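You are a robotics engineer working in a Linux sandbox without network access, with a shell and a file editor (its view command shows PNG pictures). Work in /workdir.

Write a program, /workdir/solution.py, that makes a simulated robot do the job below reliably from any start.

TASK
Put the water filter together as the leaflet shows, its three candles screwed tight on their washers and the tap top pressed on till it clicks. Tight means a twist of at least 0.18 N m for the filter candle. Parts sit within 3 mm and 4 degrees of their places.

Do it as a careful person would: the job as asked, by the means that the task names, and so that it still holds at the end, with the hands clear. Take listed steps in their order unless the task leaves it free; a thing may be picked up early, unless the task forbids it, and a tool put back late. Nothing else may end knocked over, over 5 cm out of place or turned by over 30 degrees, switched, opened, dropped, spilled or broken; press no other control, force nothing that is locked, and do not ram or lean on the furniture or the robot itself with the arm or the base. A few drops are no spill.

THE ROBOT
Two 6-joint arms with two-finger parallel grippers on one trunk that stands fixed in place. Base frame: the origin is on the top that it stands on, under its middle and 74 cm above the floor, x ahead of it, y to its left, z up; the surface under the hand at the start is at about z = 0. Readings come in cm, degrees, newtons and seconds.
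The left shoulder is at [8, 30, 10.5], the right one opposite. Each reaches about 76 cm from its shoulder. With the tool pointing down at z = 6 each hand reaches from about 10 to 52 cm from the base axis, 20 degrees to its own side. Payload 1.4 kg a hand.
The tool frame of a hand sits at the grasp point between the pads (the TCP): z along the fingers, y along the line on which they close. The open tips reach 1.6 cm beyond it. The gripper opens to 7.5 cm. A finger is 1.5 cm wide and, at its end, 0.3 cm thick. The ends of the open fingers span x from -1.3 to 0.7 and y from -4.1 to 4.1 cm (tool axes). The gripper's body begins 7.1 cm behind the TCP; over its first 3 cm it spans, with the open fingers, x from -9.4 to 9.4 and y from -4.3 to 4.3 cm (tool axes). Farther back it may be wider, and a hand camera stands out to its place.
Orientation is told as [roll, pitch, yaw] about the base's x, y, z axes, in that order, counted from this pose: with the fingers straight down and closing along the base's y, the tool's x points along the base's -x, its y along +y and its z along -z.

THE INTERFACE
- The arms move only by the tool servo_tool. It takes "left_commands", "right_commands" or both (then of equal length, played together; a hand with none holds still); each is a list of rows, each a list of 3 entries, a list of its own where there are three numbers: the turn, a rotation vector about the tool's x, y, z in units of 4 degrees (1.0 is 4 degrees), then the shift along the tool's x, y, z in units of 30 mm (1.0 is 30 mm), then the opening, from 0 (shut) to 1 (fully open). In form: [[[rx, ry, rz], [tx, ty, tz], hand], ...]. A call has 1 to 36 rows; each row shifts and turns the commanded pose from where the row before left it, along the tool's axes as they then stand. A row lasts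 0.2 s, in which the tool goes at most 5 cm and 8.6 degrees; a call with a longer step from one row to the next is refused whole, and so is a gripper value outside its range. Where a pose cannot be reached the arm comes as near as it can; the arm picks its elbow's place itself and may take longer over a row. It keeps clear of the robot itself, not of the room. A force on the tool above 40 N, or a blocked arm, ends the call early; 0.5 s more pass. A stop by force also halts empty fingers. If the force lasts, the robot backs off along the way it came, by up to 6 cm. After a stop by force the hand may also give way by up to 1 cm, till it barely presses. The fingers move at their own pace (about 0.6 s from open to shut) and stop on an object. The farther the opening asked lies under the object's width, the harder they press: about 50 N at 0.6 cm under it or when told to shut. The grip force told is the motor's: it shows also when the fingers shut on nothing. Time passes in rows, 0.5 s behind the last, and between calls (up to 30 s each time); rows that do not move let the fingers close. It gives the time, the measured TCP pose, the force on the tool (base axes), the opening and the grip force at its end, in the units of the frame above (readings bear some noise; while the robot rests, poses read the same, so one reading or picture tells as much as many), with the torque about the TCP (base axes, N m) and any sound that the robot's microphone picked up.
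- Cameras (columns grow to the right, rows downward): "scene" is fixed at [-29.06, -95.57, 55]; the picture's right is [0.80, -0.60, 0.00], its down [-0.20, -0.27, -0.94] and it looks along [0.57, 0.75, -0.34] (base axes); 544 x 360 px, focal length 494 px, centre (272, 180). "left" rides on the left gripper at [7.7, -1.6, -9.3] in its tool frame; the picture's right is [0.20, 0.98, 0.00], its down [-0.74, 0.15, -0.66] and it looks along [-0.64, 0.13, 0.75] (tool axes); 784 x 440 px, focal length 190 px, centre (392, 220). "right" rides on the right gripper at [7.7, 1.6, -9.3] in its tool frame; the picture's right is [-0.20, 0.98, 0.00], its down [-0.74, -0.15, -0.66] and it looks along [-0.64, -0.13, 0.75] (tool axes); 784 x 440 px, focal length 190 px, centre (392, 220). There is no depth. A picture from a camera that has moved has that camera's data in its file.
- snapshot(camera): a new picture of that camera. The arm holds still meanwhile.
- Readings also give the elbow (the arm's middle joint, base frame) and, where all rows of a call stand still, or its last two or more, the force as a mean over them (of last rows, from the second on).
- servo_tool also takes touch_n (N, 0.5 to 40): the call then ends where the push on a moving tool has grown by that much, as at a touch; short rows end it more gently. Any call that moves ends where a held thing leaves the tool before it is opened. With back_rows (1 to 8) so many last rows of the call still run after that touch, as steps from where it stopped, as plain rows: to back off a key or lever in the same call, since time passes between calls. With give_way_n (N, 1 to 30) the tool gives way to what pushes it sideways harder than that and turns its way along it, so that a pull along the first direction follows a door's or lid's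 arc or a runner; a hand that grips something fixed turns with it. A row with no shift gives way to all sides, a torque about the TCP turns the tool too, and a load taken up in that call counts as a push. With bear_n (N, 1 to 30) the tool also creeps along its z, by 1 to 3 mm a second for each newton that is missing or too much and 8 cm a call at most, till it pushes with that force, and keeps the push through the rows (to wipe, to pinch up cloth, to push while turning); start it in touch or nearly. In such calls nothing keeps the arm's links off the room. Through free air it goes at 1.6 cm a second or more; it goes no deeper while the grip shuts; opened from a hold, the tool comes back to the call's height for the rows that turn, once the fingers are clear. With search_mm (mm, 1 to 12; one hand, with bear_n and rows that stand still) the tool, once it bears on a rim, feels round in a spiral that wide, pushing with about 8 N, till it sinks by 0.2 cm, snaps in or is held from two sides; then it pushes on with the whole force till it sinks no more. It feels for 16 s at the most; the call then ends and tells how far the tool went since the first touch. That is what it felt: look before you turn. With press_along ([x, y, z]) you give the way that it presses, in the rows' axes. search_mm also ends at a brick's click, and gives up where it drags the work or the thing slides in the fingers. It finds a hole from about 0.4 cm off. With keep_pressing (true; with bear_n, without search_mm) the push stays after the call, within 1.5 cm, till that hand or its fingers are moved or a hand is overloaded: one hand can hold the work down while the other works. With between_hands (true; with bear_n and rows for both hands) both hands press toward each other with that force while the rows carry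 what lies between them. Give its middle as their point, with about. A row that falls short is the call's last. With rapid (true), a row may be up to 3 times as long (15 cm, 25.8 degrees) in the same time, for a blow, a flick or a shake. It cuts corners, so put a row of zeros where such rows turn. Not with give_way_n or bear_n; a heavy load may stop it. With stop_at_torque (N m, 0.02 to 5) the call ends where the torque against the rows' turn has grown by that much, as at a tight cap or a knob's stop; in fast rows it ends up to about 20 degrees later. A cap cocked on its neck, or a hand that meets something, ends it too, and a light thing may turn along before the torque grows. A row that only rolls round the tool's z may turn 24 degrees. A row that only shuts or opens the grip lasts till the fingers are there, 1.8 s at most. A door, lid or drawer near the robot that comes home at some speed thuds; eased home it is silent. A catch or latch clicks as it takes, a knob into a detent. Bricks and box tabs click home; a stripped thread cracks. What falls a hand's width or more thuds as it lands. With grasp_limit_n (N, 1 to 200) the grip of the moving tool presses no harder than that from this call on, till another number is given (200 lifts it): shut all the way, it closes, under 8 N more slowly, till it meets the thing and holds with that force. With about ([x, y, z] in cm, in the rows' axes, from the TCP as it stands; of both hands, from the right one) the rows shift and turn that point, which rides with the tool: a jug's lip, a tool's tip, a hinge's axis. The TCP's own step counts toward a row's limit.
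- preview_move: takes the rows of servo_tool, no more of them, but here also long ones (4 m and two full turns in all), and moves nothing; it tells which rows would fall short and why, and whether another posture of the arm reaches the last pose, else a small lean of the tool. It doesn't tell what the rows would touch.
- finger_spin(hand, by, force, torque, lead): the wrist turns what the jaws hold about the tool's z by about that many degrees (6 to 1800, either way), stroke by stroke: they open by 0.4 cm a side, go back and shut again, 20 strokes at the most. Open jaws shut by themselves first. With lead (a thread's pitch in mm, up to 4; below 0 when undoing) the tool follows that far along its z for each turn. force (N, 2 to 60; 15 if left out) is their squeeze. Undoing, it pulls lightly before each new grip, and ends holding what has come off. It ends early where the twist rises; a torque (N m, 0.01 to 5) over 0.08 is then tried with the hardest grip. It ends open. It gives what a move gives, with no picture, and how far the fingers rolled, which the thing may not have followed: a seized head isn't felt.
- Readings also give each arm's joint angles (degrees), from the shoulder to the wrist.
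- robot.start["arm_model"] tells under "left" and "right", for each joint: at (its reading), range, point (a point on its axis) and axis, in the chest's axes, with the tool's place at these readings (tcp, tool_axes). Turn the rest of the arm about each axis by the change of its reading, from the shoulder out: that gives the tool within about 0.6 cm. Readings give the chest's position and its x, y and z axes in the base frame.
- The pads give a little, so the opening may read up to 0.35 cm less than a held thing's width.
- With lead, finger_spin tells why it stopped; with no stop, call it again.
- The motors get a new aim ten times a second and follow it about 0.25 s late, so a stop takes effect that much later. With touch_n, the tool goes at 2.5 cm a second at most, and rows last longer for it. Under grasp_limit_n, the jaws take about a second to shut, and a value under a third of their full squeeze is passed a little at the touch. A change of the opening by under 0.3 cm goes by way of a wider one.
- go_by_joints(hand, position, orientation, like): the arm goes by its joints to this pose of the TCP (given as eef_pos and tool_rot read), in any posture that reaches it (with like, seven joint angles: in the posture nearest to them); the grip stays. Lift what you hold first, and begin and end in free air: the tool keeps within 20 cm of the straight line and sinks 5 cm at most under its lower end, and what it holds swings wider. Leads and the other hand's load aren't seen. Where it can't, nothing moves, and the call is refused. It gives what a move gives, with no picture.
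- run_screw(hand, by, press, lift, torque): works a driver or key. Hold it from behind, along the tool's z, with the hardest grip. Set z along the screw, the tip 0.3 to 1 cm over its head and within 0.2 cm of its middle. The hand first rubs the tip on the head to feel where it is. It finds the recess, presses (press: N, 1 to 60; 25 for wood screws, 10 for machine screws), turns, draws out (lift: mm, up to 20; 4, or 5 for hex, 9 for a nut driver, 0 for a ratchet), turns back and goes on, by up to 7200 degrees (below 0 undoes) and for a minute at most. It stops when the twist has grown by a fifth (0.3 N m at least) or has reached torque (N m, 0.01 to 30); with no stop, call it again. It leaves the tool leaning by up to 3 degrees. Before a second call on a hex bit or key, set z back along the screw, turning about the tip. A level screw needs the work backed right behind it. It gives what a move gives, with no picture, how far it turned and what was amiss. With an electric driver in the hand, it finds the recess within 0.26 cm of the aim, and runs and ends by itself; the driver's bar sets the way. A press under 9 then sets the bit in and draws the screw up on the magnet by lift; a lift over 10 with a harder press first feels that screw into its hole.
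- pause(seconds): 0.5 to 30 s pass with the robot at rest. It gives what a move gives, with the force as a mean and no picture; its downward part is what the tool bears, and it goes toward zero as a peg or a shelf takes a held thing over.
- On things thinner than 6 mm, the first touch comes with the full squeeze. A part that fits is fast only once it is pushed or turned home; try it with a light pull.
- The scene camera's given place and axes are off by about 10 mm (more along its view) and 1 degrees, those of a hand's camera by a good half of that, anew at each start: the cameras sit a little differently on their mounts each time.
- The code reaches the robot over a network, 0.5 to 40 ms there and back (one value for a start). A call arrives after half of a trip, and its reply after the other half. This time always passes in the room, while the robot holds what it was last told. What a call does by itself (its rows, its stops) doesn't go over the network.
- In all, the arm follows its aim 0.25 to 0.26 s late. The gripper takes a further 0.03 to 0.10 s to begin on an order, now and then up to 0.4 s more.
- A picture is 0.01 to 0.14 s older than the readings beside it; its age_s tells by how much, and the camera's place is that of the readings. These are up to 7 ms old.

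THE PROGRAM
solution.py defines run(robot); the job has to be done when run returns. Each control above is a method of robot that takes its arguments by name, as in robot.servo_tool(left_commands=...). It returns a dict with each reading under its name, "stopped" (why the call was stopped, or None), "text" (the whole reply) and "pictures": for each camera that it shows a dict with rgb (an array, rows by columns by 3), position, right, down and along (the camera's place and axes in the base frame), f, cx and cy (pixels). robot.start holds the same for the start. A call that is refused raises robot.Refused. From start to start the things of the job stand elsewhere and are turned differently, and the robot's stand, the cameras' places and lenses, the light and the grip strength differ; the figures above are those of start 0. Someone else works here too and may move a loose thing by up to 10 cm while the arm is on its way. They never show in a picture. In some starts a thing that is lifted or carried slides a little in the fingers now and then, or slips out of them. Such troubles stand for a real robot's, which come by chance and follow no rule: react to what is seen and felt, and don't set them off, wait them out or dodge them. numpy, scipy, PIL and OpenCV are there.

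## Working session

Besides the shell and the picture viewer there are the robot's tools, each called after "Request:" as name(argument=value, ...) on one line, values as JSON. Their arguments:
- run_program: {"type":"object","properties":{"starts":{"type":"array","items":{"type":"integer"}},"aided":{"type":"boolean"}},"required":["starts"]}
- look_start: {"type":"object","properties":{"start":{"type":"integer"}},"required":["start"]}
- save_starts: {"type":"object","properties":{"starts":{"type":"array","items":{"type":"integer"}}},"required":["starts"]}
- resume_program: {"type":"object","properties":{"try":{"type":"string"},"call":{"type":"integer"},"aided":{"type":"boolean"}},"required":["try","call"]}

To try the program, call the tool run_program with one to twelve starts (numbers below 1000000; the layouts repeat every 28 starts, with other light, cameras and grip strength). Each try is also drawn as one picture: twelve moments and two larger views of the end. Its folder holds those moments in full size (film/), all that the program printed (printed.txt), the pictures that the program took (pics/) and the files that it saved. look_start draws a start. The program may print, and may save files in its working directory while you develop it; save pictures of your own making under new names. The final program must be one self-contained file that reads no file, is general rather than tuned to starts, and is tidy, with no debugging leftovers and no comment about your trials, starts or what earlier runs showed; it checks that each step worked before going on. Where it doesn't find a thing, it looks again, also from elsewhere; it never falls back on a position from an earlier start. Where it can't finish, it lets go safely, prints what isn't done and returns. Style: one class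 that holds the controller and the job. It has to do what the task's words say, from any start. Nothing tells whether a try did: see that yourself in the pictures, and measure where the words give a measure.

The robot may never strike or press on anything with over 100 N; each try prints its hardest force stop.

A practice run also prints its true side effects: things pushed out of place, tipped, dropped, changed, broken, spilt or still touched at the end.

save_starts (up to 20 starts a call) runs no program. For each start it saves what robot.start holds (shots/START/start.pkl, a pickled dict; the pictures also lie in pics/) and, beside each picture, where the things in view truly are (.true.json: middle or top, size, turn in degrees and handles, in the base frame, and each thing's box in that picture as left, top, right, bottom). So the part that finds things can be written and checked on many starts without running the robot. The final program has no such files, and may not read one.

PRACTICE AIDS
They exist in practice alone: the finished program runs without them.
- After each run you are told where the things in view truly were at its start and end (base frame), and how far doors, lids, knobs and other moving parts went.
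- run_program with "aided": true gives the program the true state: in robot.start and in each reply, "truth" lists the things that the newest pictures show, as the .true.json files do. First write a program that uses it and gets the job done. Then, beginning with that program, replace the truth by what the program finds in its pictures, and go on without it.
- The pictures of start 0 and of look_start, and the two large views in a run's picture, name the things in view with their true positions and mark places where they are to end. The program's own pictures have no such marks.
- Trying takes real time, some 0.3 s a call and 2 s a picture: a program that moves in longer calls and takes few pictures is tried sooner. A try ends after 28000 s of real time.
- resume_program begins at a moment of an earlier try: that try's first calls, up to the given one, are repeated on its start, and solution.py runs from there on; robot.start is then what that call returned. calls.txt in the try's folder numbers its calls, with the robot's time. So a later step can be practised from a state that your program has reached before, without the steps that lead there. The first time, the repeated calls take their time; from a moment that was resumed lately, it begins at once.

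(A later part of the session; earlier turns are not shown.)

View /workdir/v/a.png

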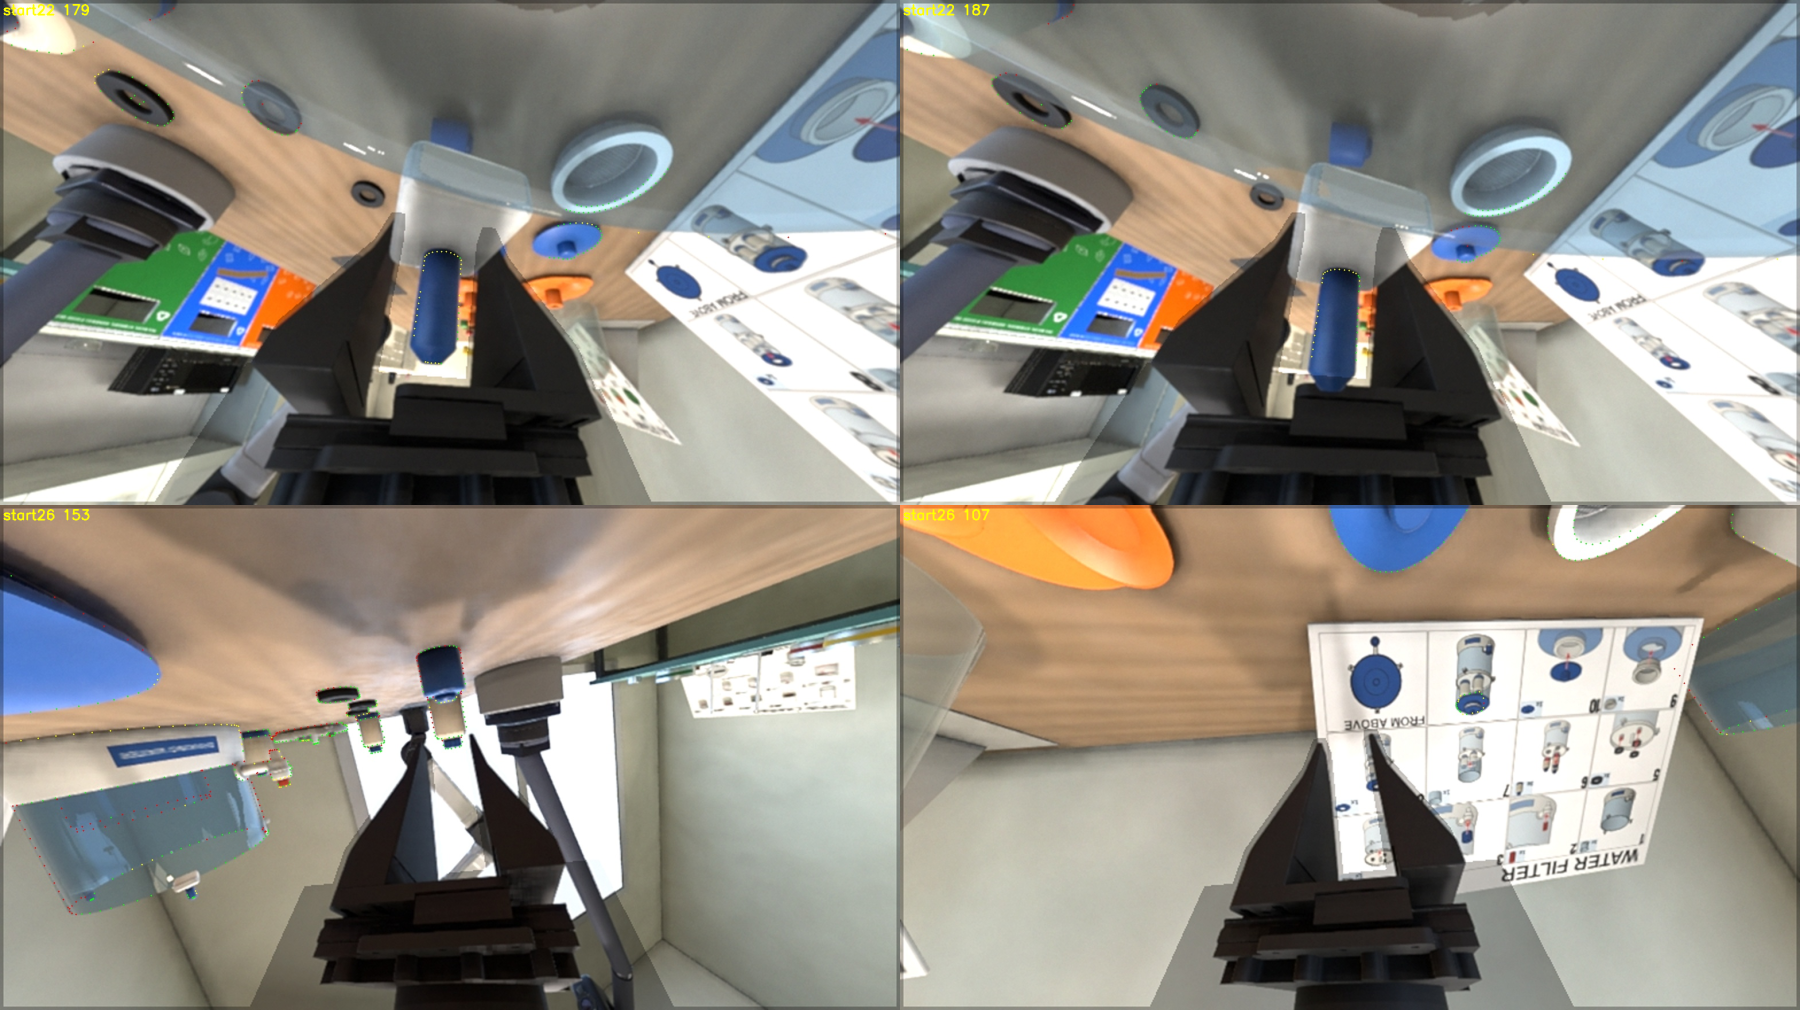

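```bash
cd /workdir && wc -l src/* && cat build.sh && cat src/a_geometry* src/b_parts*
```

```text
   204 src/a_geometry.py
   183 src/b_parts.py
   264 src/c_vision.py
   130 src/d_class.py
   288 src/e_seeing.py
   325 src/f_moving.py
   156 src/g_planning.py
   174 src/h_handling.py
    73 src/i_screwing.py
   138 src/j_job.py
  1935 total
#!/bin/bash
# build.sh [extra files] : concatenates src into solution.py
cd /workdir; cat src/*.py "$@" > solution.py; python3 -m py_compile solution.py
"""Puts a candle water filter together with two arms, in the order of its leaflet.

The hand cameras match the outlines of the parts. One Kalman filter turns these
matches into the poses of the parts and the errors of the arms and cameras.
Lengths are in cm, poses are 4 x 4 matrices, angles are in degrees unless they
belong to a small motion (a shift and a rotation vector in radians).
"""
from types import SimpleNamespace as Record

import cv2
import numpy as np
from numpy.linalg import inv, norm, solve
from scipy.ndimage import distance_transform_edt
from scipy.sparse.csgraph import dijkstra
from scipy.spatial.transform import Rotation

DEG = np.pi / 180


# ---------------------------------------------------------------- geometry

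def turn(axis, degrees):
    """Pose(s) turned about x, y or z (axis 0, 1 or 2)."""
    a, i, j = np.radians(degrees), (axis + 1) % 3, (axis + 2) % 3
    T = np.zeros(np.shape(a) + (4, 4)) + np.eye(4)
    T[..., i, i] = T[..., j, j] = np.cos(a)
    T[..., j, i], T[..., i, j] = np.sin(a), -np.sin(a)
    return T


def shift(x, y, z):
    T = np.zeros(np.broadcast(x, y, z).shape + (4, 4)) + np.eye(4)
    T[..., 0, 3], T[..., 1, 3], T[..., 2, 3] = x, y, z
    return T


def as_pose(motion):
    T = shift(*motion[:3])
    T[:3, :3] = Rotation.from_rotvec(motion[3:]).as_matrix()
    return T


def as_motion(T):
    return np.r_[T[:3, 3], Rotation.from_matrix(T[:3, :3]).as_rotvec()]


def between(start, end, length, degrees):
    """Poses that lead straight from one pose to another, in steps of at most this length and turn."""
    motion = as_motion(inv(start) @ end)
    count = int(max(norm(motion[:3]) / length, norm(motion[3:]) / DEG / degrees)) + 1
    return [start @ as_pose(motion * (k + 1) / count) for k in range(count)]


def adjoint(T):
    """Maps a small motion in the frame T to one in the frame that T is given in."""
    R = T[:3, :3]
    return np.block([[R, np.cross(T[:3, 3], R.T).T], [np.zeros((3, 3)), R]])


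def apply(T, points):
    return np.asarray(points) @ T[..., :3, :3].swapaxes(-1, -2) + (T[:3, 3] if T.ndim == 2 else T[..., None, :3, 3])


def unit(v):
    return v / np.maximum(norm(v, axis=-1, keepdims=True), 1e-9)


def heading(v):
    return np.degrees(np.arctan2(v[..., 1], v[..., 0]))


def lean(T):
    """Angle between a frame's z and the vertical."""
    return np.degrees(np.arccos(np.clip(abs(T[..., 2, 2]), 0, 1)))


def grid(*axes):
    return np.stack(np.meshgrid(*axes, indexing="ij"), -1).reshape(-1, len(axes))


def spread(shifts, degrees):
    """Covariance of a small motion with these deviations."""
    return np.diag(np.r_[np.ones(3) * shifts, np.ones(3) * degrees * DEG] ** 2)


# ---------------------------------------------------------------- the robot

SIDES = {"left": 1, "right": -1}
LINKS = [((0, 0, 0), 2), ((2, 0, 0), 1), ((0, 0, 26.4), 1), ((-6, 0, 24.5), 1), ((0, 0, 7.4), 0), ((0, 0, 0), 2)]
WRIST_TO_TOOL = shift(4.4, 0, 16.63)
JOINT_MIDDLE = np.array([0, 15, 88.5, 0, 0, 0])
JOINT_RANGE = np.array([148, 103, 86.5, 85, 88, 118])
DOWN = np.diag([-1.0, 1, -1, 1])
FULL_GAP = 7.5
PINCH = shift(0.15, 0, 1.15)
PARKED = {"left": np.array([15.0, -30, 80, 78, 0, 0]), "right": np.array([-40.0, -30, 80, 78, 0, 0])}
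OTHER = {"left": "right", "right": "left"}
TABLE = grid(np.arange(-10, 85.0), np.arange(-75, 100.0)).reshape(95, 175, 2)


def shoulder(hand):
    return shift(6, 30 * SIDES[hand], 10.5)


def tool_pose(yaw, tilt):
    """Fingers closing level, heading for yaw and tilted that way from straight down."""
    return turn(2, yaw) @ turn(1, -np.asarray(tilt)) @ DOWN


def link_frames(hand, q):
    """Frames of the six joints and of the tool."""
    T, frames = shoulder(hand), []
    for i, (offset, axis) in enumerate(LINKS):
        T = T @ shift(*offset) @ turn(axis, q[..., i])
        frames.append(T)
    return frames + [T @ WRIST_TO_TOOL]


def joint_angles(hand, T):
    """Elbow-up joint angles for tool pose(s); out of reach, those of the stretched arm."""
    W = inv(shoulder(hand)) @ T @ inv(WRIST_TO_TOOL)
    swing = heading(W[..., :2, 3])
    W = turn(2, -swing) @ W
    pitch = np.arctan2(W[..., 0, 2], W[..., 2, 2]) % (2 * np.pi)
    r, z = W[..., 0, 3] - 2 - 7.4 * np.sin(pitch), W[..., 2, 3] - 7.4 * np.cos(pitch)
    upper, fore = 26.4, np.hypot(6, 24.5)
    bend = np.arccos(np.clip((r * r + z * z - upper ** 2 - fore ** 2) / (2 * upper * fore), -1, 1))
    raised = np.arctan2(r, z) - np.arctan2(fore * np.sin(bend), upper + fore * np.cos(bend))
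    elbow = bend + np.arctan2(6, 24.5)
    return np.degrees(np.stack([swing * DEG, raised, elbow, pitch - raised - elbow,
                                -np.arcsin(W[..., 1, 2]), np.arctan2(W[..., 1, 0], W[..., 1, 1])], -1))


def joint_margin(q):
    """How far an arm is from its joints' ends, from full stretch and from having its wrist over its shoulder."""
    upper, fore, wrist = np.moveaxis(np.cumsum(q[..., 1:4], -1) * DEG, -1, 0)
    radius = 2 + 26.4 * np.sin(upper) + 24.5 * np.sin(fore) - 6 * np.cos(fore) + 7.4 * np.sin(wrist)
    return np.minimum((JOINT_RANGE - abs(q - JOINT_MIDDLE)).min(-1), np.minimum((q[..., 2] - 26) / 3, 2 * radius - 8))


def travel(start, end):
    """The cost of a move from one set of joint angles to another."""
    return norm((end - start) * [1, 1, 0.8, 0.5, 0.4, 0.3], axis=-1) + 12


def joint_twists(frames):
    """Small motion of the world frame for each degree that a joint turns."""
    axes = np.stack([T[..., :3, axis] for T, (_, axis) in zip(frames, LINKS)], -2)
    points = np.stack([T[..., :3, 3] for T in frames[:6]], -2)
    return np.concatenate([np.cross(points, axes), axes], -1) * DEG


def joint_error_terms(hand, q, slack):
    """What a joint's error depends on: offset, two terms of its angle, load, backlash, drift."""
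    frames = link_frames(hand, q)
    twists = joint_twists(frames)
    mass_centre = apply(frames[6], [(-4, 0, -13)])
    load = (twists[..., :3] + np.cross(twists[..., 3:], mass_centre))[..., 2] / (15 * DEG)
    a, one = (q - [0, 0, 95, 55, 0, 0]) * DEG, np.ones_like(q)
    return np.stack([one, np.sin(a), np.cos(a) - 1, load, one * slack, one], -2)


JOINT_DRIFT = np.array([0.07, 0.07, 0.08, 0.12, 0.12, 0.15])
JOINT_ERRORS = np.array([[1.5, 1.5, 1.5, 2, 2, 2], [1.0] * 6, [1.0] * 6, [0.3, 0.3, 0.4, 0.7, 0.7, 0.7],
                         [0.08] * 6, JOINT_DRIFT])


def finger_pieces(gap):
    """Corners of the convex pieces that make up the two fingers, in the tool frame."""
    def section(z, thick):
        inner, back = 0.04 * (1.6 - z) - 0.05, -0.51 - 0.886 * (1.6 - z)
        return [(0.7, inner, z), (0.7, thick, z), (back, inner, z), (back, min(thick, 0.26 + 0.1 * (1.6 - z)), z)]
    tip, knee, root = section(1.6, 0.25), section(-0.7, 0.56), section(-4.9, 2.23)
    return np.array([(np.array(piece) + [0, gap / 2, 0]) * [1, side, 1]
                     for side in (-1, 1) for piece in (tip + knee, knee + root)])


def beads(start, end, count):
    """Spheres (x, y, z, radius) along a line."""
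    return np.linspace(start, end, count)


def hand_spheres(hand, gap):
    """Spheres that fill the fingers, the gripper's body and the camera, in the tool frame."""
    finger = np.vstack([beads((0.55, 0.12, 1.45, 0.16), (0.4, 0.33, -0.7, 0.3), 5),
                        beads((0.1, 0.7, -1.8, 0.6), (-0.4, 1.3, -5.2, 1.1), 4),
                        beads((-0.4, 0.12, 1.45, 0.16), (-5.1, 0.5, -4.0, 0.4), 8),
                        beads((-6.0, 0.8, -5.0, 0.8), (-8.6, 0.8, -6.2, 0.9), 3),
                        beads((-1.2, 0.5, -1.5, 0.5), (-3.2, 1.1, -5.2, 1.1), 3)]) + [0, gap / 2, 0, 0]
    body = np.c_[grid([-7.7, -4.4, -1], [-2.9, 0, 2.9], [-8.3]), np.full(9, 2.0)]
    y = -1.6 * SIDES[hand]
    return np.vstack([finger, finger * [1, -1, 1, 1], body, beads((2, y, -10.5, 0.7), (6.5, y, -10.4, 0.7), 4),
                      [(8.4, y, -10.2, 1.8)], beads((-4.4, 0, -12, 3.3), (-4.4, 0, -17, 3.6), 2)])


# Spheres that fill the arm's links, by the number of the joint that carries them.
LINK_SPHERES = {0: np.array([(0, 0, -6, 6), (1, 0, 0, 5.5)]),
                1: beads((0, 0, 5, 4.5), (0, 0, 26.4, 4.8), 6),
                2: np.vstack([[(-4, 0, 2, 4.5)], beads((-6, 0, 6, 3.2), (-6, 0, 24.5, 3.8), 6)]),
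                3: np.array([(-4, 0, 2.5, 3.2), (-7.5, 0, 7.4, 3.5), (-4, 0, 7.4, 3.5)])}
# The room's fixed neighbour of the arms: the camera pole between them.
POLE_SPHERES = beads((0, 0, 2, 4), (-6, 0, 50, 3), 12)
# The room that the robot keeps free over the ends of its arms' foot plates (upright rings, as for the parts).
FEET = [(6, y, -9, 4.8, 0, 4) for y in (-38, -22, 22, 38)]


# ---------------------------------------------------------------- the parts

WOOD, WALL, WHITE, BLUE, RED, BLACK, GREY, CREAM, SHADE, VAGUE, CLEAR = range(11)
COLOURS = np.array([(135, 105, 80), (125, 126, 118), (185, 183, 177), (50, 85, 150), (170, 40, 35), (35, 35, 37),
                    (85, 85, 88), (175, 165, 143), (105, 105, 103), [np.nan] * 3, (24, 71, 200)])
TRANSMISSION = np.array([0.66, 0.79, 0.88])


def lathe(profile, at=(0, 0, 0), axis=(0, 0, 1)):
    """Cone bands (origin, axis, r0, z0, r1, z1, colour) through points (r, z[, colour from here on])."""
    bands, colour = [], None
    for a, b in zip(profile, profile[1:]):
        colour = a[2] if len(a) > 2 else colour
        bands.append([*at, *axis, *a[:2], *b[:2], colour])
    return np.array(bands, float)


def three(radius):
    return [turn(2, a)[:3, 0] * radius for a in (0, 120, 240)]


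TAP, PINS, STUDS = (-12.23, 0, 0), three(9.31), three(-4.2)
SHAPES = {
    "base": np.vstack([
        lathe([(0, 0, WHITE), (8.55, 0), (7.96, 4.95), (0, 4.95)]),
        lathe([(7.96, 4.95, CLEAR), (7.96, 15.93)]),
        lathe([(0, 4.13, WHITE), (.48, 4.13), (.66, 5.55), (.91, 5.55), (1.11, 5.85), (1.11, 6.77), (1.36, 6.77),
               (1.36, 7.07), (1.11, 7.07), (1.11, 7.97), (1.01, 8.07), (.73, 8.07, SHADE), (.68, 6.3), (0, 6.3)], TAP),
        lathe([(1.26, 8, WHITE), (1.26, 8.3), (.64, 8.3), (.64, 11.1)], (0, 0, 6.1), (-1, 0, 0)),
        *[lathe([(.28, 15.94, BLUE), (.28, 17.1), (.1, 17.35), (0, 17.35)], p) for p in PINS],
        *[lathe([(0, 15.2, VAGUE), (1.45, 15.2), (1.45, 15.94), (.8, 15.94, WHITE), (0, 15.94)], p * .98) for p in PINS]]),
    "deck": np.vstack([
        lathe([(0, 0, WHITE), (7.6, 0), (7.6, .65), (8.39, .65), (8.39, 2.07), (8.14, 2.07), (8.14, 1.1),
               (.69, 1.1), (.69, 4.04), (.59, 4.14), (0, 4.14)]),
        *[lathe([(.81, 1.1, GREY), (.81, 2.58), (.59, 2.83), (0, 2.83)], p) for p in STUDS],
        *[lathe([(.4, .76, WHITE), (.85, .76), (.85, 1.14), (.4, 1.14), (.4, .76)], p) for p in PINS]]),
    "lid": lathe([(3.62, .6, BLUE), (7.5, .6), (7.5, 0), (7.6, 0), (7.6, .6), (8.16, .6), (8.16, .89), (4, 1.3),
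                  (4, 2.57), (3.62, 2.57), (3.62, .6)]),
    "cap": lathe([(0, 0, BLUE), (2.8, 0), (2.8, .7), (4.09, .7), (4.09, .9), (1.06, 1.1), (1.06, 2.73),
                  (.91, 2.88), (0, 2.88)]),
    "candle": lathe([(0, 0, BLUE), (2.26, 0), (2.36, .1), (2.36, 1.17, CREAM), (2.29, 1.22), (2.29, 6.14),
                     (1.99, 6.75), (1.37, 6.75, BLUE), (1.37, 8.14), (1.17, 8.34), (0, 8.34)]),
    "strainer": lathe([(0, 0, WHITE), (3.3, 0), (3.3, 1.73), (3.99, 1.73), (3.99, 2.72), (3.15, 2.72, SHADE),
                       (3.15, .46), (0, .46)]),
    "tap top": lathe([(0, 0, BLUE), (1.44, 0), (1.49, .05), (1.49, 2.46), (1.34, 2.61), (.75, 2.61), (.75, 3),
                      (.6, 3.15), (0, 3.15)]),
    "washer": lathe([(.89, 0, BLACK), (1.8, 0), (1.8, .7), (.89, .7), (.89, 0)]),
    "seal": lathe([(0, 0, RED), (.49, 0), (.64, .15), (.64, 2.51), (0, 2.51)]),
    "tank": lathe([(7.89, 0, CLEAR), (7.89, 11.15)]),
}
COUNTS = {kind: 3 if kind in ("washer", "candle") else 1 for kind in SHAPES}
# The angle after which a part looks the same again, for those that are not simply round.
PERIODS = {"base": 360, "deck": 120}
# A part shows from above as a ring: colour, height, inner and outer radius.
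MARKS = {"base": ("pale", 4.95, 0, 8), "deck": ("white", 1.6, 0, 8.4), "lid": ("blue", 1.1, 3.6, 8.2),
         "cap": ("blue", 1, 0, 4.1), "candle": ("blue", 7.6, 0, 1.5), "strainer": ("white", 2.2, 2.5, 4),
         "tap top": ("blue", 1.5, 0, 1.7), "washer": ("black", .4, .8, 1.8), "seal": ("red", 1.25, 0, .8),
         "tank": ("tinted", 5.6, 0, 8)}
# The parts that may come to lie on their sides, and how they show then.
FALLEN_MARKS = {"seal": ("red", .9, 0, 1), "tap top": ("blue", 1.5, 0, 1.8), "candle": ("cream", 3, 0, 2.8)}
# What the hand must keep clear of, as upright rings: x, y, inner and outer radius, bottom, top.
SOLIDS = {kind: np.array(rings, float) for kind, rings in {
    "base": [(0, 0, -9, 8.5, 0, 5), (0, 0, 7.8, 8.1, 5, 16), (-12.23, 0, -9, 1.3, 4.1, 8.1),
             (-9.5, 0, -9, 1.3, 4.9, 7.3), *[(x, y, -9, 1, 15.2, 17.5) for x, y, _ in PINS]],
    "deck": [(0, 0, -9, 8.4, 0, 1.1), (0, 0, 8.1, 8.4, 1.1, 2.1), (0, 0, -9, .7, 1.1, 4.2),
             *[(x, y, -9, .8, 1.1, 2.85) for x, y, _ in STUDS], *[(x, y, -9, .9, .7, 1.2) for x, y, _ in PINS]],
    "lid": [(0, 0, 3.6, 8.2, 0, 1.2), (0, 0, 3.6, 4, 1.2, 2.7)],
    "cap": [(0, 0, -9, 4.1, 0, 1.1), (0, 0, -9, 1.1, 1.1, 3)],
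    "candle": [(0, 0, -9, 2.35, 0, 6.75), (0, 0, -9, 1.4, 6.75, 8.4)],
    "strainer": [(0, 0, -9, 3.3, 0, .5), (0, 0, 3.1, 4, .5, 2.8)],
    "tap top": [(0, 0, -9, 1.5, 0, 3.2)],
    "washer": [(0, 0, -9, 1.8, 0, .8)],
    "seal": [(0, 0, -9, .65, 0, 2.5)],
    "tank": [(0, 0, 7.75, 8, 0, 11.2)],
}.items()}


def bounding_ball(kind):
    rings = SOLIDS[kind]
    half = rings[:, 5].max() / 2
    return np.array([0, 0, half]), np.hypot((norm(rings[:, :2], axis=1) + rings[:, 3]).max(), half) + 0.1


def lies(T):
    return lean(T) > 60


def stands(T):
    return T[2, 2] > 0.5


def squared(T):
    """The pose without its small tilt and its turn about its own axis."""
    return shift(*T[:3, 3]) @ (turn(2, heading(T[:2, 2])) @ turn(1, 90) if lies(T) else turn(1, 180 * (T[2, 2] < 0)))


def middle(kind, T):
    return apply(T, bounding_ball(kind)[0])


def on_table(kind, poses):
    """Poses of a part that is turned like this and touches the table, with its middle over the origin."""
    centre, upward = bounding_ball(kind)[0], abs(poses[:, 2, 2])
    height = centre[2] * upward + SOLIDS[kind][0, 3] * np.sqrt(np.maximum(1 - upward ** 2, 0))
    return shift(0, 0, height) @ shift(*-(poses[:, :3, :3] @ centre + poses[:, :3, 3]).T) @ poses


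def rests(kind):
    """The poses in which a part may come to rest: upright, on its head, or lying any way."""
    return on_table(kind, np.array([np.eye(4), turn(1, 180), *turn(2, np.arange(0, 360, 15)) @ turn(1, 90)]))


def on_level(kind, T, shifts, degrees):
    """Covariance of the pose of a part that slides and turns on what it rests on; on its head it may also lean."""
    A, tilt = adjoint(inv(T) @ shift(*middle(kind, T))), 0.1 if stands(T) or lies(T) else 6
    return A @ spread([shifts, shifts, 0.02], [tilt, tilt, degrees]) @ A.T


def solids(kind, T):
    """The upright rings that a part at this pose fills."""
    rings = SOLIDS[kind]
    if lies(T):
        radius, length = rings[0, 3], rings[:, 5].max()
        return np.array([(x, y, -9, radius, z - radius, z + radius)
                         for x, y, z in apply(T, np.linspace((0, 0, 0.1 * length), (0, 0, 0.85 * length), 3))])
    return np.c_[apply(T, rings[:, :3] * [1, 1, 0])[:, :2], rings[:, 2:4], rings[:, 4:] + T[2, 3] * stands(T)]


def part_spheres(kind):
    """Small spheres on the rims of a part that is carried."""
    circles = [(x, y, outer, z) for x, y, _, outer, bottom, top in SOLIDS[kind] if outer > 0.82 or not x
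               for z in np.linspace(bottom, top, 2 + int((top - bottom) / 3))]
    return np.array([(x + (r - 0.1) * np.cos(a), y + (r - 0.1) * np.sin(a), z, 0.1) for x, y, r, z in circles
                     for a in np.linspace(0, 2 * np.pi, 4 + int(3 * r), endpoint=False)])


def make_hold(radius, low, width, play, skew=0, ahead=0.0):
    """How a part is held: the radius of the pinched wall (0: across its middle), the height of the fingertips, the
    width between them, how much wider they come and go, how askew they may close, and how far past its middle."""
    return Record(radius=radius, low=low, width=width, play=play, skew=skew, ahead=ahead)


HOLDS = {"seal": make_hold(0, 1.6, 1.28, 1.6, skew=20), "tap top": make_hold(0, 1.0, 2.98, 1.6, skew=14),
         "deck": make_hold(0, 2.2, 1.38, 1.8), "washer": make_hold(0, .12, 3.6, 1.5),
         "candle": make_hold(0, 7.0, 2.74, 1.6, skew=6), "tank": make_hold(7.89, 9.3, .3, 2.4, ahead=.4),
         "lid": make_hold(3.81, 1.45, .45, 2.0), "strainer": make_hold(3.57, 1.8, .85, 1.8),
         "cap": make_hold(0, 1.3, 2.12, 1.6)}
# How a part that has fallen over is held in order to be laid down another way.
SIDE_HOLDS = {"seal": make_hold(0, .12, 1.28, 2.0, skew=40), "tap top": make_hold(0, .7, 2.98, 1.8, skew=10),
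              "candle": make_hold(0, 1.4, 4.58, 1.8, skew=12)}
# Where each part goes: on which part, at which height, from how far above that it must be led in,
# and how far it may be canted as it is put there, since it then drops flat by itself.
SEATS = {kind: Record(on=on, height=height, entry=entry, cant=cant) for kind, (on, height, entry, cant) in {
    "seal": ("base", 6.8, 1.3, 0), "tap top": ("base", 7.1, 2.25, 0), "deck": ("base", 15.3, 1.35, 0),
    "washer": ("deck", 1.1, 1.75, 0), "candle": ("deck", 2.5, .35, 0), "tank": ("deck", 1.1, 1.0, 0),
    "lid": ("tank", 10.55, .6, 4), "strainer": ("lid", .84, 1.75, 8), "cap": ("strainer", 2.02, .7, 12)}.items()}
THREAD_END, PITCH = 1.9, 0.2
STEPS = ["seal", "tap top", "deck", *["washer"] * 3, *["candle"] * 3, "tank", "lid", "strainer", "cap"]
TILTS, YAWS = np.arange(-48, 73, 4.0), np.arange(-180, 180, 10.0)


def grip_pose(hold, tilt, side=1, roll=0):
    """The tool in the frame of the part that it holds, heading along that frame's x."""
    a = np.asarray(tilt) * DEG
    pinch = shift(hold.ahead, side * hold.radius, hold.low + 0.55 * abs(np.sin(a)) + 0.45 * np.cos(a))
    return pinch @ turn(0, roll) @ tool_pose(0, tilt) @ inv(PINCH)


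def cant_worth(kind, cant):
    """What is left of a grip's ease if the part has to drop flat from this cant."""
    return 1 - SOLIDS[kind][:, 3].max() ** 2 * cant / 500


def make_seat(on, place):
    return Record(on=on, place=place, pose=shift(*place))


def stances(hold, leaning):
    """The sides and rolls with which a part can be held, the plainest first."""
    rolls = np.array([0, -0.5, 0.5, -1, 1]) * hold.skew if leaning and hold.skew else [0]
    return grid([1, -1] if hold.radius else [1], rolls)
```

```bash
cd /workdir && cat src/c_vision* src/d_class*
```

```text
# ---------------------------------------------------------------- pictures of the parts

FAR = 999


def tone(rgb):
    """Brightness and two hues on a log scale, so that the light cancels out of their differences."""
    log = np.log(rgb + 12.0)
    return np.stack([log.mean(-1) * 0.45, log[..., 2] - log[..., 0], (log[..., 0] - log[..., 1]) * 0.6], -1)


def project(view, points):
    return points[..., :2] / np.maximum(points[..., 2:], 1e-3) * view.focal + view.centre


def rays_through(view, camera, pixels):
    return unit(np.c_[(pixels - view.centre) / view.focal, np.ones(len(pixels))]) @ camera[:3, :3].T


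def sample(image, pixels, border=cv2.BORDER_REPLICATE):
    pixels = np.clip(pixels, -9, 9999).astype("f4")
    return cv2.remap(image, pixels[..., 0], pixels[..., 1], cv2.INTER_LINEAR, borderMode=border)


def unhidden(view, pixels):
    """Which pixels lie in the picture and off the hand."""
    return sample(view.free, pixels[None], cv2.BORDER_CONSTANT)[0] > 0.5


def sharpness(way, height):
    """From 0 to 1: how well a camera at this height shows the table that far off."""
    return np.clip((62 - np.hypot(way, height)) / 37, 0, 1) * np.clip(2.7 - way / height, 0, 1)


def band_normals(bands):
    along = unit(bands[:, 8:10] - bands[:, 6:8])
    return along[:, 1], -along[:, 0]


def band_hits(bands, eye, rays):
    """Both distances at which each ray meets each band, or infinity."""
    o = eye - bands[:, :3]
    oz, dz = (o * bands[:, 3:6]).sum(1), rays @ bands[:, 3:6].T
    A, B, C = 1 - dz * dz, rays @ o.T - dz * oz, (o * o).sum(1) - oz * oz
    nr, nz = band_normals(bands)
    e, g = nr * bands[:, 6] + nz * (bands[:, 7] - oz), nz * dz
    square = nr * nr * (B * B - A * C) + A * e * e + 2 * B * e * g + C * g * g
    root = abs(nr) * np.sqrt(np.maximum(square, 0))
    t = (np.array([-root, root]) - (nr * nr * B + e * g)) / (nr * nr * A - g * g + 1e-15)
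    dr, dh = np.sqrt(np.maximum(A * t * t + 2 * B * t + C, 0)) - bands[:, 6], oz + t * dz - bands[:, 7]
    along, length = dh * nr - dr * nz, norm(bands[:, 8:10] - bands[:, 6:8], axis=1)
    hit = (square >= 0) & (t > 0) & (along >= 0) & (along <= length) & (abs(dr * nr + dh * nz) < 1e-3)
    return np.where(hit, t, np.inf)


def render(view, camera, scene, pixels):
    """At each pixel: the colour, the depth, the scene's nearest entry (-1: none) and the clear walls before it."""
    eye, rays = camera[:3, 3], rays_through(view, camera, pixels)
    depth = -eye[2] / np.minimum(rays[:, 2], -1e-3)
    cells = (eye + depth[:, None] * rays)[None, :, 1::-1] - TABLE[0, 0, ::-1]
    arms = sample(view.arms, pixels[None].round())[0]
    paint = np.where((rays[:, 2] < -0.1) & (sample(view.table, cells)[0] > 0.5) & (arms == FAR), WOOD, WALL)
    depth, owner, panes = np.minimum(depth, arms), np.full(len(rays), -1), []
    for number, (kind, T) in enumerate(scene):
        centre, radius = bounding_ball(kind)
        way = apply(T, centre) - eye
        i = np.flatnonzero((way @ way - np.maximum(rays @ way, 0) ** 2) < radius ** 2)
        if not len(i):
            continue
        bands = SHAPES[kind]
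        t, clear = band_hits(bands, apply(inv(T), eye), rays[i] @ T[:3, :3]), bands[:, 10] == CLEAR
        if clear.any():
            panes.append((number, i, t[:, :, clear]))
        t = np.where(clear, np.inf, t.min(0))
        nearer = t.min(1) < depth[i]
        i, t = i[nearer], t[nearer]
        depth[i], paint[i], owner[i] = t.min(1), bands[t.argmin(1), 10], number
    layers = np.zeros(len(rays))
    for number, i, t in panes:
        crossed = (t < depth[i, None]).sum((0, 2))
        layers[i] += crossed
        owner[i[(crossed > 0) & (owner[i] < 0)]] = number
    through = TRANSMISSION ** layers[:, None]
    return through * COLOURS[paint] + (1 - through) * COLOURS[CLEAR], depth, owner, layers


def outline(bands, eye):
    """Points and tangents of the rims and sides that may show as edges from the eye."""
    nr, nz = band_normals(bands)
    joined = np.r_[False, abs(bands[:-1, [0, 1, 2, 8, 9]] - bands[1:, [0, 1, 2, 6, 7]]).sum(1) < 1e-9, False]
    points, tangents = [], []
    for i, band in enumerate(bands):
        origin, axis, (r0, z0, r1, z1) = band[:3], band[3:6], band[6:10]
        ez = (eye - origin) @ axis
        u = eye - origin - ez * axis
        er = norm(u) + 1e-9
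        u = u / er
        v = axis[[1, 2, 0]] * u[[2, 0, 1]] - axis[[2, 0, 1]] * u[[1, 2, 0]]
        step, length = 0.02 * np.hypot(er, ez - z0), np.hypot(r1 - r0, z1 - z0)
        cosine = (nr[i] * r0 - nz[i] * (ez - z0)) / (nr[i] * er + 1e-12)
        if length > 0.4 and abs(cosine) < 1 and nr[i] > 0:
            count = int(min(max(length / step, 2), 14))
            s = (np.arange(count)[:, None] + 0.5) / count
            for side in (-1, 1):
                w = cosine * u + side * np.sqrt(1 - cosine ** 2) * v
                points.append(origin + w * (r0 + s * (r1 - r0)) + axis * (z0 + s * (z1 - z0)))
                tangents.append(np.tile((w * (r1 - r0) + axis * (z1 - z0)) / length, (count, 1)))
        for r, z, shared in [(r0, z0, joined[i])] + [(r1, z1, False)] * (not joined[i + 1]):
            if r < 0.05:
                continue
            count = int(min(max(6.3 * r / step, 12), 64))
            a = (np.arange(count)[:, None] + 0.5) * 2 * np.pi / count
            if shared:
                this, last = (nr[k] * (er * np.cos(a[:, 0]) - r) + nz[k] * (ez - z) > 0 for k in (i, i - 1))
                a = a[(this != last) | (this & (bands[i - 1, 10] != band[10]))]
            points.append(origin + axis * z + r * (np.cos(a) * u + np.sin(a) * v))
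            tangents.append(np.cos(a) * v - np.sin(a) * u)
    return np.vstack(points), np.vstack(tangents)


def expected_edges(view, camera, kind, T, others):
    """The part's visible edge points, with their normals and the jumps of tone across them."""
    eye, M = camera[:3, 3], inv(camera) @ T
    points, tangents = outline(SHAPES[kind], apply(inv(T), eye))
    seen = apply(M, points)
    keep = (seen[:, 2] > 2) & unhidden(view, project(view, seen))
    if keep.sum() < 8:
        return None
    points, seen, pixels = points[keep], seen[keep], project(view, seen[keep])
    normals = unit(project(view, seen + 0.01 * tangents[keep] @ M[:3, :3].T) - pixels) @ [[0, 1], [-1, 0]]
    probes = pixels[:, None] + np.array([-1.5, -0.02, 0.02, 1.5])[:, None] * normals[:, None]
    colour, depth, _, layers = render(view, camera, [(kind, T)] + others, probes.reshape(-1, 2))
    tones = tone(colour).reshape(-1, 4, 3)
    before, size, after = norm(np.diff(tones, axis=1), axis=2).T
    keep = (size > 0.09) & (before + after < 0.4 * size)
    keep &= depth.reshape(-1, 4)[:, 1:3].max(1) > norm(seen, axis=1) - 0.1
    # A clear wall bends the view of what is close behind it.
    keep &= (kind == "tank") | (layers.reshape(-1, 4)[:, 1:3].min(1) == 0) | (norm(seen, axis=1) > 24)
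    # Beyond the bare table there may be anything: a window, a leaflet, an arm. The picture tells what.
    beyond = (colour == COLOURS[WALL]).all(1).reshape(-1, 4)[:, 1:3] & (kind != "tank")
    beside = sample(view.tone, pixels[:, None] + np.array([[-4], [4]]) * normals[:, None])
    beyond &= norm(beside - tones[:, 1:3], axis=2) > 0.1
    jumps = np.diff(np.where(beyond[..., None], beside, tones[:, 1:3]), axis=1)[:, 0]
    keep &= ~beyond.any(1) | (norm(jumps, axis=1) > 0.17)
    return Record(points=points[keep], normals=normals[keep], jumps=jumps[keep]) if keep.sum() >= 8 else None


def pixel_motions(view, M, points):
    """Pixels of points in the frame M, and how they move with a small motion of that frame."""
    seen = apply(M, points)
    slopes = (M[:2, :3] - (seen[:, :2] / seen[:, 2:])[:, :, None] * M[2, :3]) * view.focal / seen[:, 2, None, None]
    return project(view, seen), np.concatenate([slopes, np.cross(points[:, None], slopes)], -1)


def edge_strength(view, pixels, normals, jumps, half=1.2):
    """How much of each expected jump the picture shows at each of that edge's trial pixels."""
    step = sample(view.tone, pixels + half * normals[:, None]) - sample(view.tone, pixels - half * normals[:, None])
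    size = norm(jumps, axis=1)[:, None]
    along = (step @ jumps[:, :, None])[..., 0] / size
    return (along - 0.35 * np.sqrt(np.maximum(np.einsum("ijk,ijk->ij", step, step) - along ** 2, 0))) / size


def edge_offsets(view, pixels, edges, reach):
    """How far along its normal each edge really lies, and whether it was found."""
    trials, normals = np.arange(-reach, reach + 0.1, 0.5), edges.normals[:, None]
    strength = edge_strength(view, pixels[:, None] + trials[:, None] * normals, edges.normals, edges.jumps)
    best = (strength * (1 - 0.4 * (trials / reach) ** 2)).argmax(1)
    found = (strength[np.arange(len(best)), best] > 0.2) & (best > 0) & (best < len(trials) - 1)
    offsets, window = trials[best], np.arange(-2, 2.1, 0.5)
    for _ in range(2):
        line = sample(view.rgb, pixels[:, None] + (offsets[:, None] + window)[..., None] * normals)
        rise = (line[:, -2:] - line[:, :2]).sum(1)
        weights = np.maximum((np.diff(line, axis=1) * rise[:, None]).sum(-1), 0) ** 2 + 1e-6
        offsets = offsets + np.clip(weights @ (window[1:] - 0.25) / weights.sum(1), -0.7, 0.7)
    return offsets, found


def coarse_motion(view, M, edges, prior):
    """The small motion, out of those that the prior allows, that best lays the edges on the picture."""
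    few = np.linspace(0, len(edges.points) - 1, min(len(edges.points), 64)).astype(int)
    pixels, motions = pixel_motions(view, M, edges.points[few])
    normals, root = edges.normals[few], np.linalg.cholesky(prior + 1e-12 * np.eye(6))
    _, sizes, ways = np.linalg.svd((normals[:, None] @ motions)[:, 0] @ root / np.sqrt(len(few)), full_matrices=False)
    step = 1.0
    while np.prod(2 * (3 * sizes // step) + 1) > 5000:
        step *= 1.15
    trials = grid(*[np.arange(-(3 * s // step), 3 * s // step + 1) * step / max(s, 1e-6) for s in sizes])
    trials = trials[norm(trials, axis=1) < 3.5]
    moves = trials @ ways @ root.T
    strength = edge_strength(view, pixels[:, None] + (motions @ moves.T).swapaxes(1, 2), normals,
                             edges.jumps[few], 1.2 * step)
    return moves[(np.clip(strength, -0.1, 0.5).mean(0) - 0.004 * (trials ** 2).sum(1)).argmax()], step


def fit_edges(view, M, edges_at, prior):
    """Fits a model, expected at the pose M in the camera, to the picture.

    Gives its small motion, the information that the picture holds on that (matrix and
    vector), the number of edge points and the share of them that agree, and the same two
    for the marks: those points that show how the model is turned about its z.
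    """
    edges = edges_at(np.eye(4))
    if edges is None:
        return None
    motion, step = coarse_motion(view, M, edges, prior)
    for reach in (1.5 + 1.5 * round(step), 3, 2):
        if reach > 2 and motion.any():
            edges = edges_at(as_pose(motion))
            if edges is None:
                return None
        pixels, motions = pixel_motions(view, M @ as_pose(motion), edges.points)
        rows = (edges.normals[:, None] @ motions)[:, 0]
        offsets, found = edge_offsets(view, pixels, edges, reach)
        wanted, blur = offsets + rows @ motion, np.hypot(0.55, 0.025 * norm(rows[:, :3], axis=1))
        for _ in range(4):
            weights = found / (1 + ((wanted - rows @ motion) * 3 / reach) ** 2) / blur ** 2
            matrix, vector = rows.T @ (rows * weights[:, None]), rows.T @ (weights * wanted)
            motion = prior @ solve(np.eye(6) + matrix @ prior, vector)
    agree = found & (abs(wanted - rows @ motion) < 1.6 * blur)
    marks = abs(rows[:, 5]) > 1.5 * norm(rows[:, :3], axis=1)
    return Record(motion=motion, matrix=matrix, vector=vector, count=len(rows), marks=marks.sum(),
                  misfit=np.where(found, np.minimum(abs(wanted - rows @ motion), 2), 2).mean(),
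                  share=agree.sum() / (len(rows) + found.sum()) * 2,
                  marks_share=agree[marks].sum() / (marks.sum() + found[marks].sum() + 1e-9) * 2)


def best_turn(view, camera, kind, T, others):
    """The turn about its axis with which a part's off-centre features match the picture best."""
    support, fine = {0: 0}, np.arange(-5, 5.0)
    for yaw in range(0, PERIODS[kind], 10):
        M = inv(camera) @ T @ turn(2, yaw)
        edges = expected_edges(view, camera, kind, camera @ M, others)
        if edges:
            rows = (edges.normals[:, None] @ pixel_motions(view, M, edges.points)[1])[:, 0]
            marks = abs(rows[:, 5]) > 1.5 * norm(rows[:, :3], axis=1)
            if marks.any():
                pixels = project(view, apply(M @ turn(2, fine), edges.points[marks])).swapaxes(0, 1)
                strength = edge_strength(view, pixels, edges.normals[marks], edges.jumps[marks], 2)
                support.update(zip(yaw + fine, (np.clip(strength, -0.1, 0.5) - 0.12).sum(0)))
    return max(support, key=support.get)


def finger_edges(view, mount, gap):
    """The dark outline of the fingers, for the camera at this mount."""
    pieces = finger_pieces(gap)
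    corners = project(view, apply(inv(mount), pieces)).astype("f4")
    hulls = [cv2.convexHull(c, returnPoints=False)[:, 0] for c in corners]
    points, normals = [], []
    for piece, corner, hull in zip(pieces, corners, hulls):
        for a, b in zip(hull, np.roll(hull, -1)):
            normal = unit((corner[b] - corner[a])[::-1] * [1, -1])
            normal *= np.sign(normal @ (corner[a] - corner.mean(0)))
            count = int(norm(corner[b] - corner[a]) / 3) + 1
            for point in piece[a] + (np.arange(count)[:, None] + 0.5) / count * (piece[b] - piece[a]):
                outside = project(view, apply(inv(mount), point)) + normal
                if point[2] > -4.3 and outside[1] < view.centre[1] + 56 and all(
                        cv2.pointPolygonTest(c[h], tuple(outside), False) < 0 for c, h in zip(corners, hulls)):
                    points.append(point)
                    normals.append(normal)
    if len(points) < 8:
        return None
    return Record(points=np.array(points), normals=np.array(normals), jumps=np.tile([0.4, 0, 0], (len(points), 1)))


# ---------------------------------------------------------------- the job

class Setback(Exception):
    """A step did not work out; the graver that is, the less often it is tried again."""

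    def __init__(self, message, gravity=1):
        super().__init__(message)
        self.gravity = gravity


STRAY = 13  # How far from where it was a lost part is first looked for.
ARM_ERRORS = 48
STATE_SIZE = 2 * (ARM_ERRORS + 6) + 6 * sum(COUNTS.values())


class FilterAssembly:
    """Estimates the scene, moves the arms and does the steps of the leaflet."""

    def __init__(self, robot):
        self.robot, self.reply, self.heard = robot, robot.start, ""
        self.covariance = np.zeros((STATE_SIZE, STATE_SIZE))
        self.arms, self.parts, self.sightings, self.round = {}, [], [], 0
        for number, hand in enumerate(SIDES):
            at, picture = number * (ARM_ERRORS + 6), robot.start["pictures"][hand]
            read = self.read_pose(hand)
            lens = shift(*picture["position"])
            lens[:3, :3] = Rotation.from_matrix(np.c_[picture["right"], picture["down"], picture["along"]]).as_matrix()
            camera = Record(parent=hand, pose=inv(read) @ lens, at=at + ARM_ERRORS)
            self.arms[hand] = Record(at=at, errors=np.zeros(ARM_ERRORS), camera=camera, aim=read, trim=np.zeros(6),
                                     q=joint_angles(hand, read), slack=np.zeros(6), gap=FULL_GAP, held=None,
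                                     hold=None, refused=np.zeros((0, 6)), stumbles=[])
            self.covariance[at:at + 36, at:at + 36] = np.diag(JOINT_ERRORS.ravel() ** 2)
            for block, prior in ((36, spread(0.4, 0.8)), (42, spread(0.3, 1.5)), (ARM_ERRORS, spread(0.45, 0.4))):
                self.loosen(Record(at=at + block), prior)
        self.footprints, self.coverage = np.zeros(TABLE.shape[:2], bool), np.zeros(TABLE.shape[:2])
        self.table = (TABLE[..., 0] < 76).astype("f4")
        self.wall, self.clutter, self.room, self.sought, self.stray = None, None, None, [], STRAY
        self.rng = np.random.default_rng(0)

    # ------------------------------------------------------------ the estimate

    def read_pose(self, hand):
        roll, pitch, yaw = self.reply[hand + "_tool_rot"]
        return shift(*self.reply[hand + "_eef_pos"]) @ turn(2, yaw) @ turn(1, pitch) @ turn(0, roll) @ DOWN

    def true_frames(self, hand, q, slack=0):
        """Where the joints and the tool really are when the joints read q."""
        errors = self.arms[hand].errors
        foot = shoulder(hand) @ as_pose(errors[36:42]) @ inv(shoulder(hand))
        frames = link_frames(hand, q + (joint_error_terms(hand, q, slack) * errors[:36].reshape(6, 6)).sum(-2))
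        frames[6] = frames[6] @ as_pose(errors[42:])
        return [foot @ T for T in frames]

    def joints_for(self, hand, T):
        """The joint readings at which the tool really is at T."""
        read = T
        for _ in range(2):
            q = joint_angles(hand, read)
            read = link_frames(hand, q)[6] @ inv(self.true_frames(hand, q)[6]) @ T
        return joint_angles(hand, read)

    def locate(self, node):
        """Pose of a hand, camera or part (None: the room), and its small motion by the state's errors."""
        if node is None:
            return np.eye(4), np.zeros((6, STATE_SIZE))
        if not isinstance(node, str):
            T, J = self.locate(node.parent)
            T = T @ node.pose
            J[:, node.at:node.at + 6] += adjoint(T)
            return T, J
        arm, J = self.arms[node], np.zeros((6, STATE_SIZE))
        frames = self.true_frames(node, arm.q, arm.slack)
        by_joints = joint_twists(frames).T[:, None] * joint_error_terms(node, arm.q, arm.slack)
        J[:, arm.at:arm.at + ARM_ERRORS] = np.c_[by_joints.reshape(6, 36), adjoint(shoulder(node)), adjoint(frames[6])]
        return frames[6], J

    def pose(self, node):
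        return self.locate(node)[0]

    def relative(self, node, origin):
        """Like locate, but seen from another node, with the small motion in the node's own frame."""
        (T, J), (T0, J0) = self.locate(node), self.locate(origin)
        return inv(T0) @ T, adjoint(inv(T)) @ (J - J0)

    def learn(self, J, matrix, vector):
        """Kalman update with information on the small motion J @ errors."""
        PJ = self.covariance @ J.T
        gain = PJ @ inv(np.eye(len(J)) + matrix @ J @ PJ)
        step = gain @ vector
        self.covariance -= gain @ matrix @ PJ.T
        self.covariance = (self.covariance + self.covariance.T) / 2
        for arm in self.arms.values():
            arm.errors += step[arm.at:arm.at + ARM_ERRORS]
        for node in self.parts + [arm.camera for arm in self.arms.values()]:
            node.pose = node.pose @ as_pose(step[node.at:node.at + 6])

    def loosen(self, node, covariance):
        self.covariance[node.at:node.at + 6, node.at:node.at + 6] += covariance

    def put(self, part, parent, pose, covariance):
        """Forgets what was known of a part's pose and starts from this one."""
        part.parent, part.pose, part.missed = parent, pose, 0
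        self.covariance[part.at:part.at + 6], self.covariance[:, part.at:part.at + 6] = 0, 0
        self.loosen(part, covariance)

    def attach(self, part, parent):
        """From now on the part moves with this parent."""
        part.pose, J = self.relative(part, parent)
        A = np.eye(STATE_SIZE)
        A[part.at:part.at + 6] = J
        part.parent, self.covariance = parent, A @ self.covariance @ A.T

    def take_reading(self, reply, hand, path):
        """Follows an arm that was led along these joint angles and has come to rest."""
        self.reply, self.heard, arm = reply, self.heard + (reply.get("heard") or ""), self.arms[hand]
        q = joint_angles(hand, self.read_pose(hand))
        if abs(q - arm.q).max() > 0.15 or len(path) > 2:
            for change in np.diff([arm.q, *path[:-2], q], axis=0):
                arm.slack = np.clip(arm.slack + change / 0.3, -1, 1)
            kept, drift = 0.9 * np.exp(-abs(q - arm.q).max() / 25), slice(arm.at + 30, arm.at + 36)
            arm.errors[30:36] *= kept
            self.covariance[drift] *= kept
            self.covariance[:, drift] *= kept
            self.covariance[drift, drift] += (1 - kept ** 2) * np.diag(JOINT_DRIFT ** 2)
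        arm.q = q

    def all_of(self, kind):
        return [part for part in self.parts if part.kind == kind]
```

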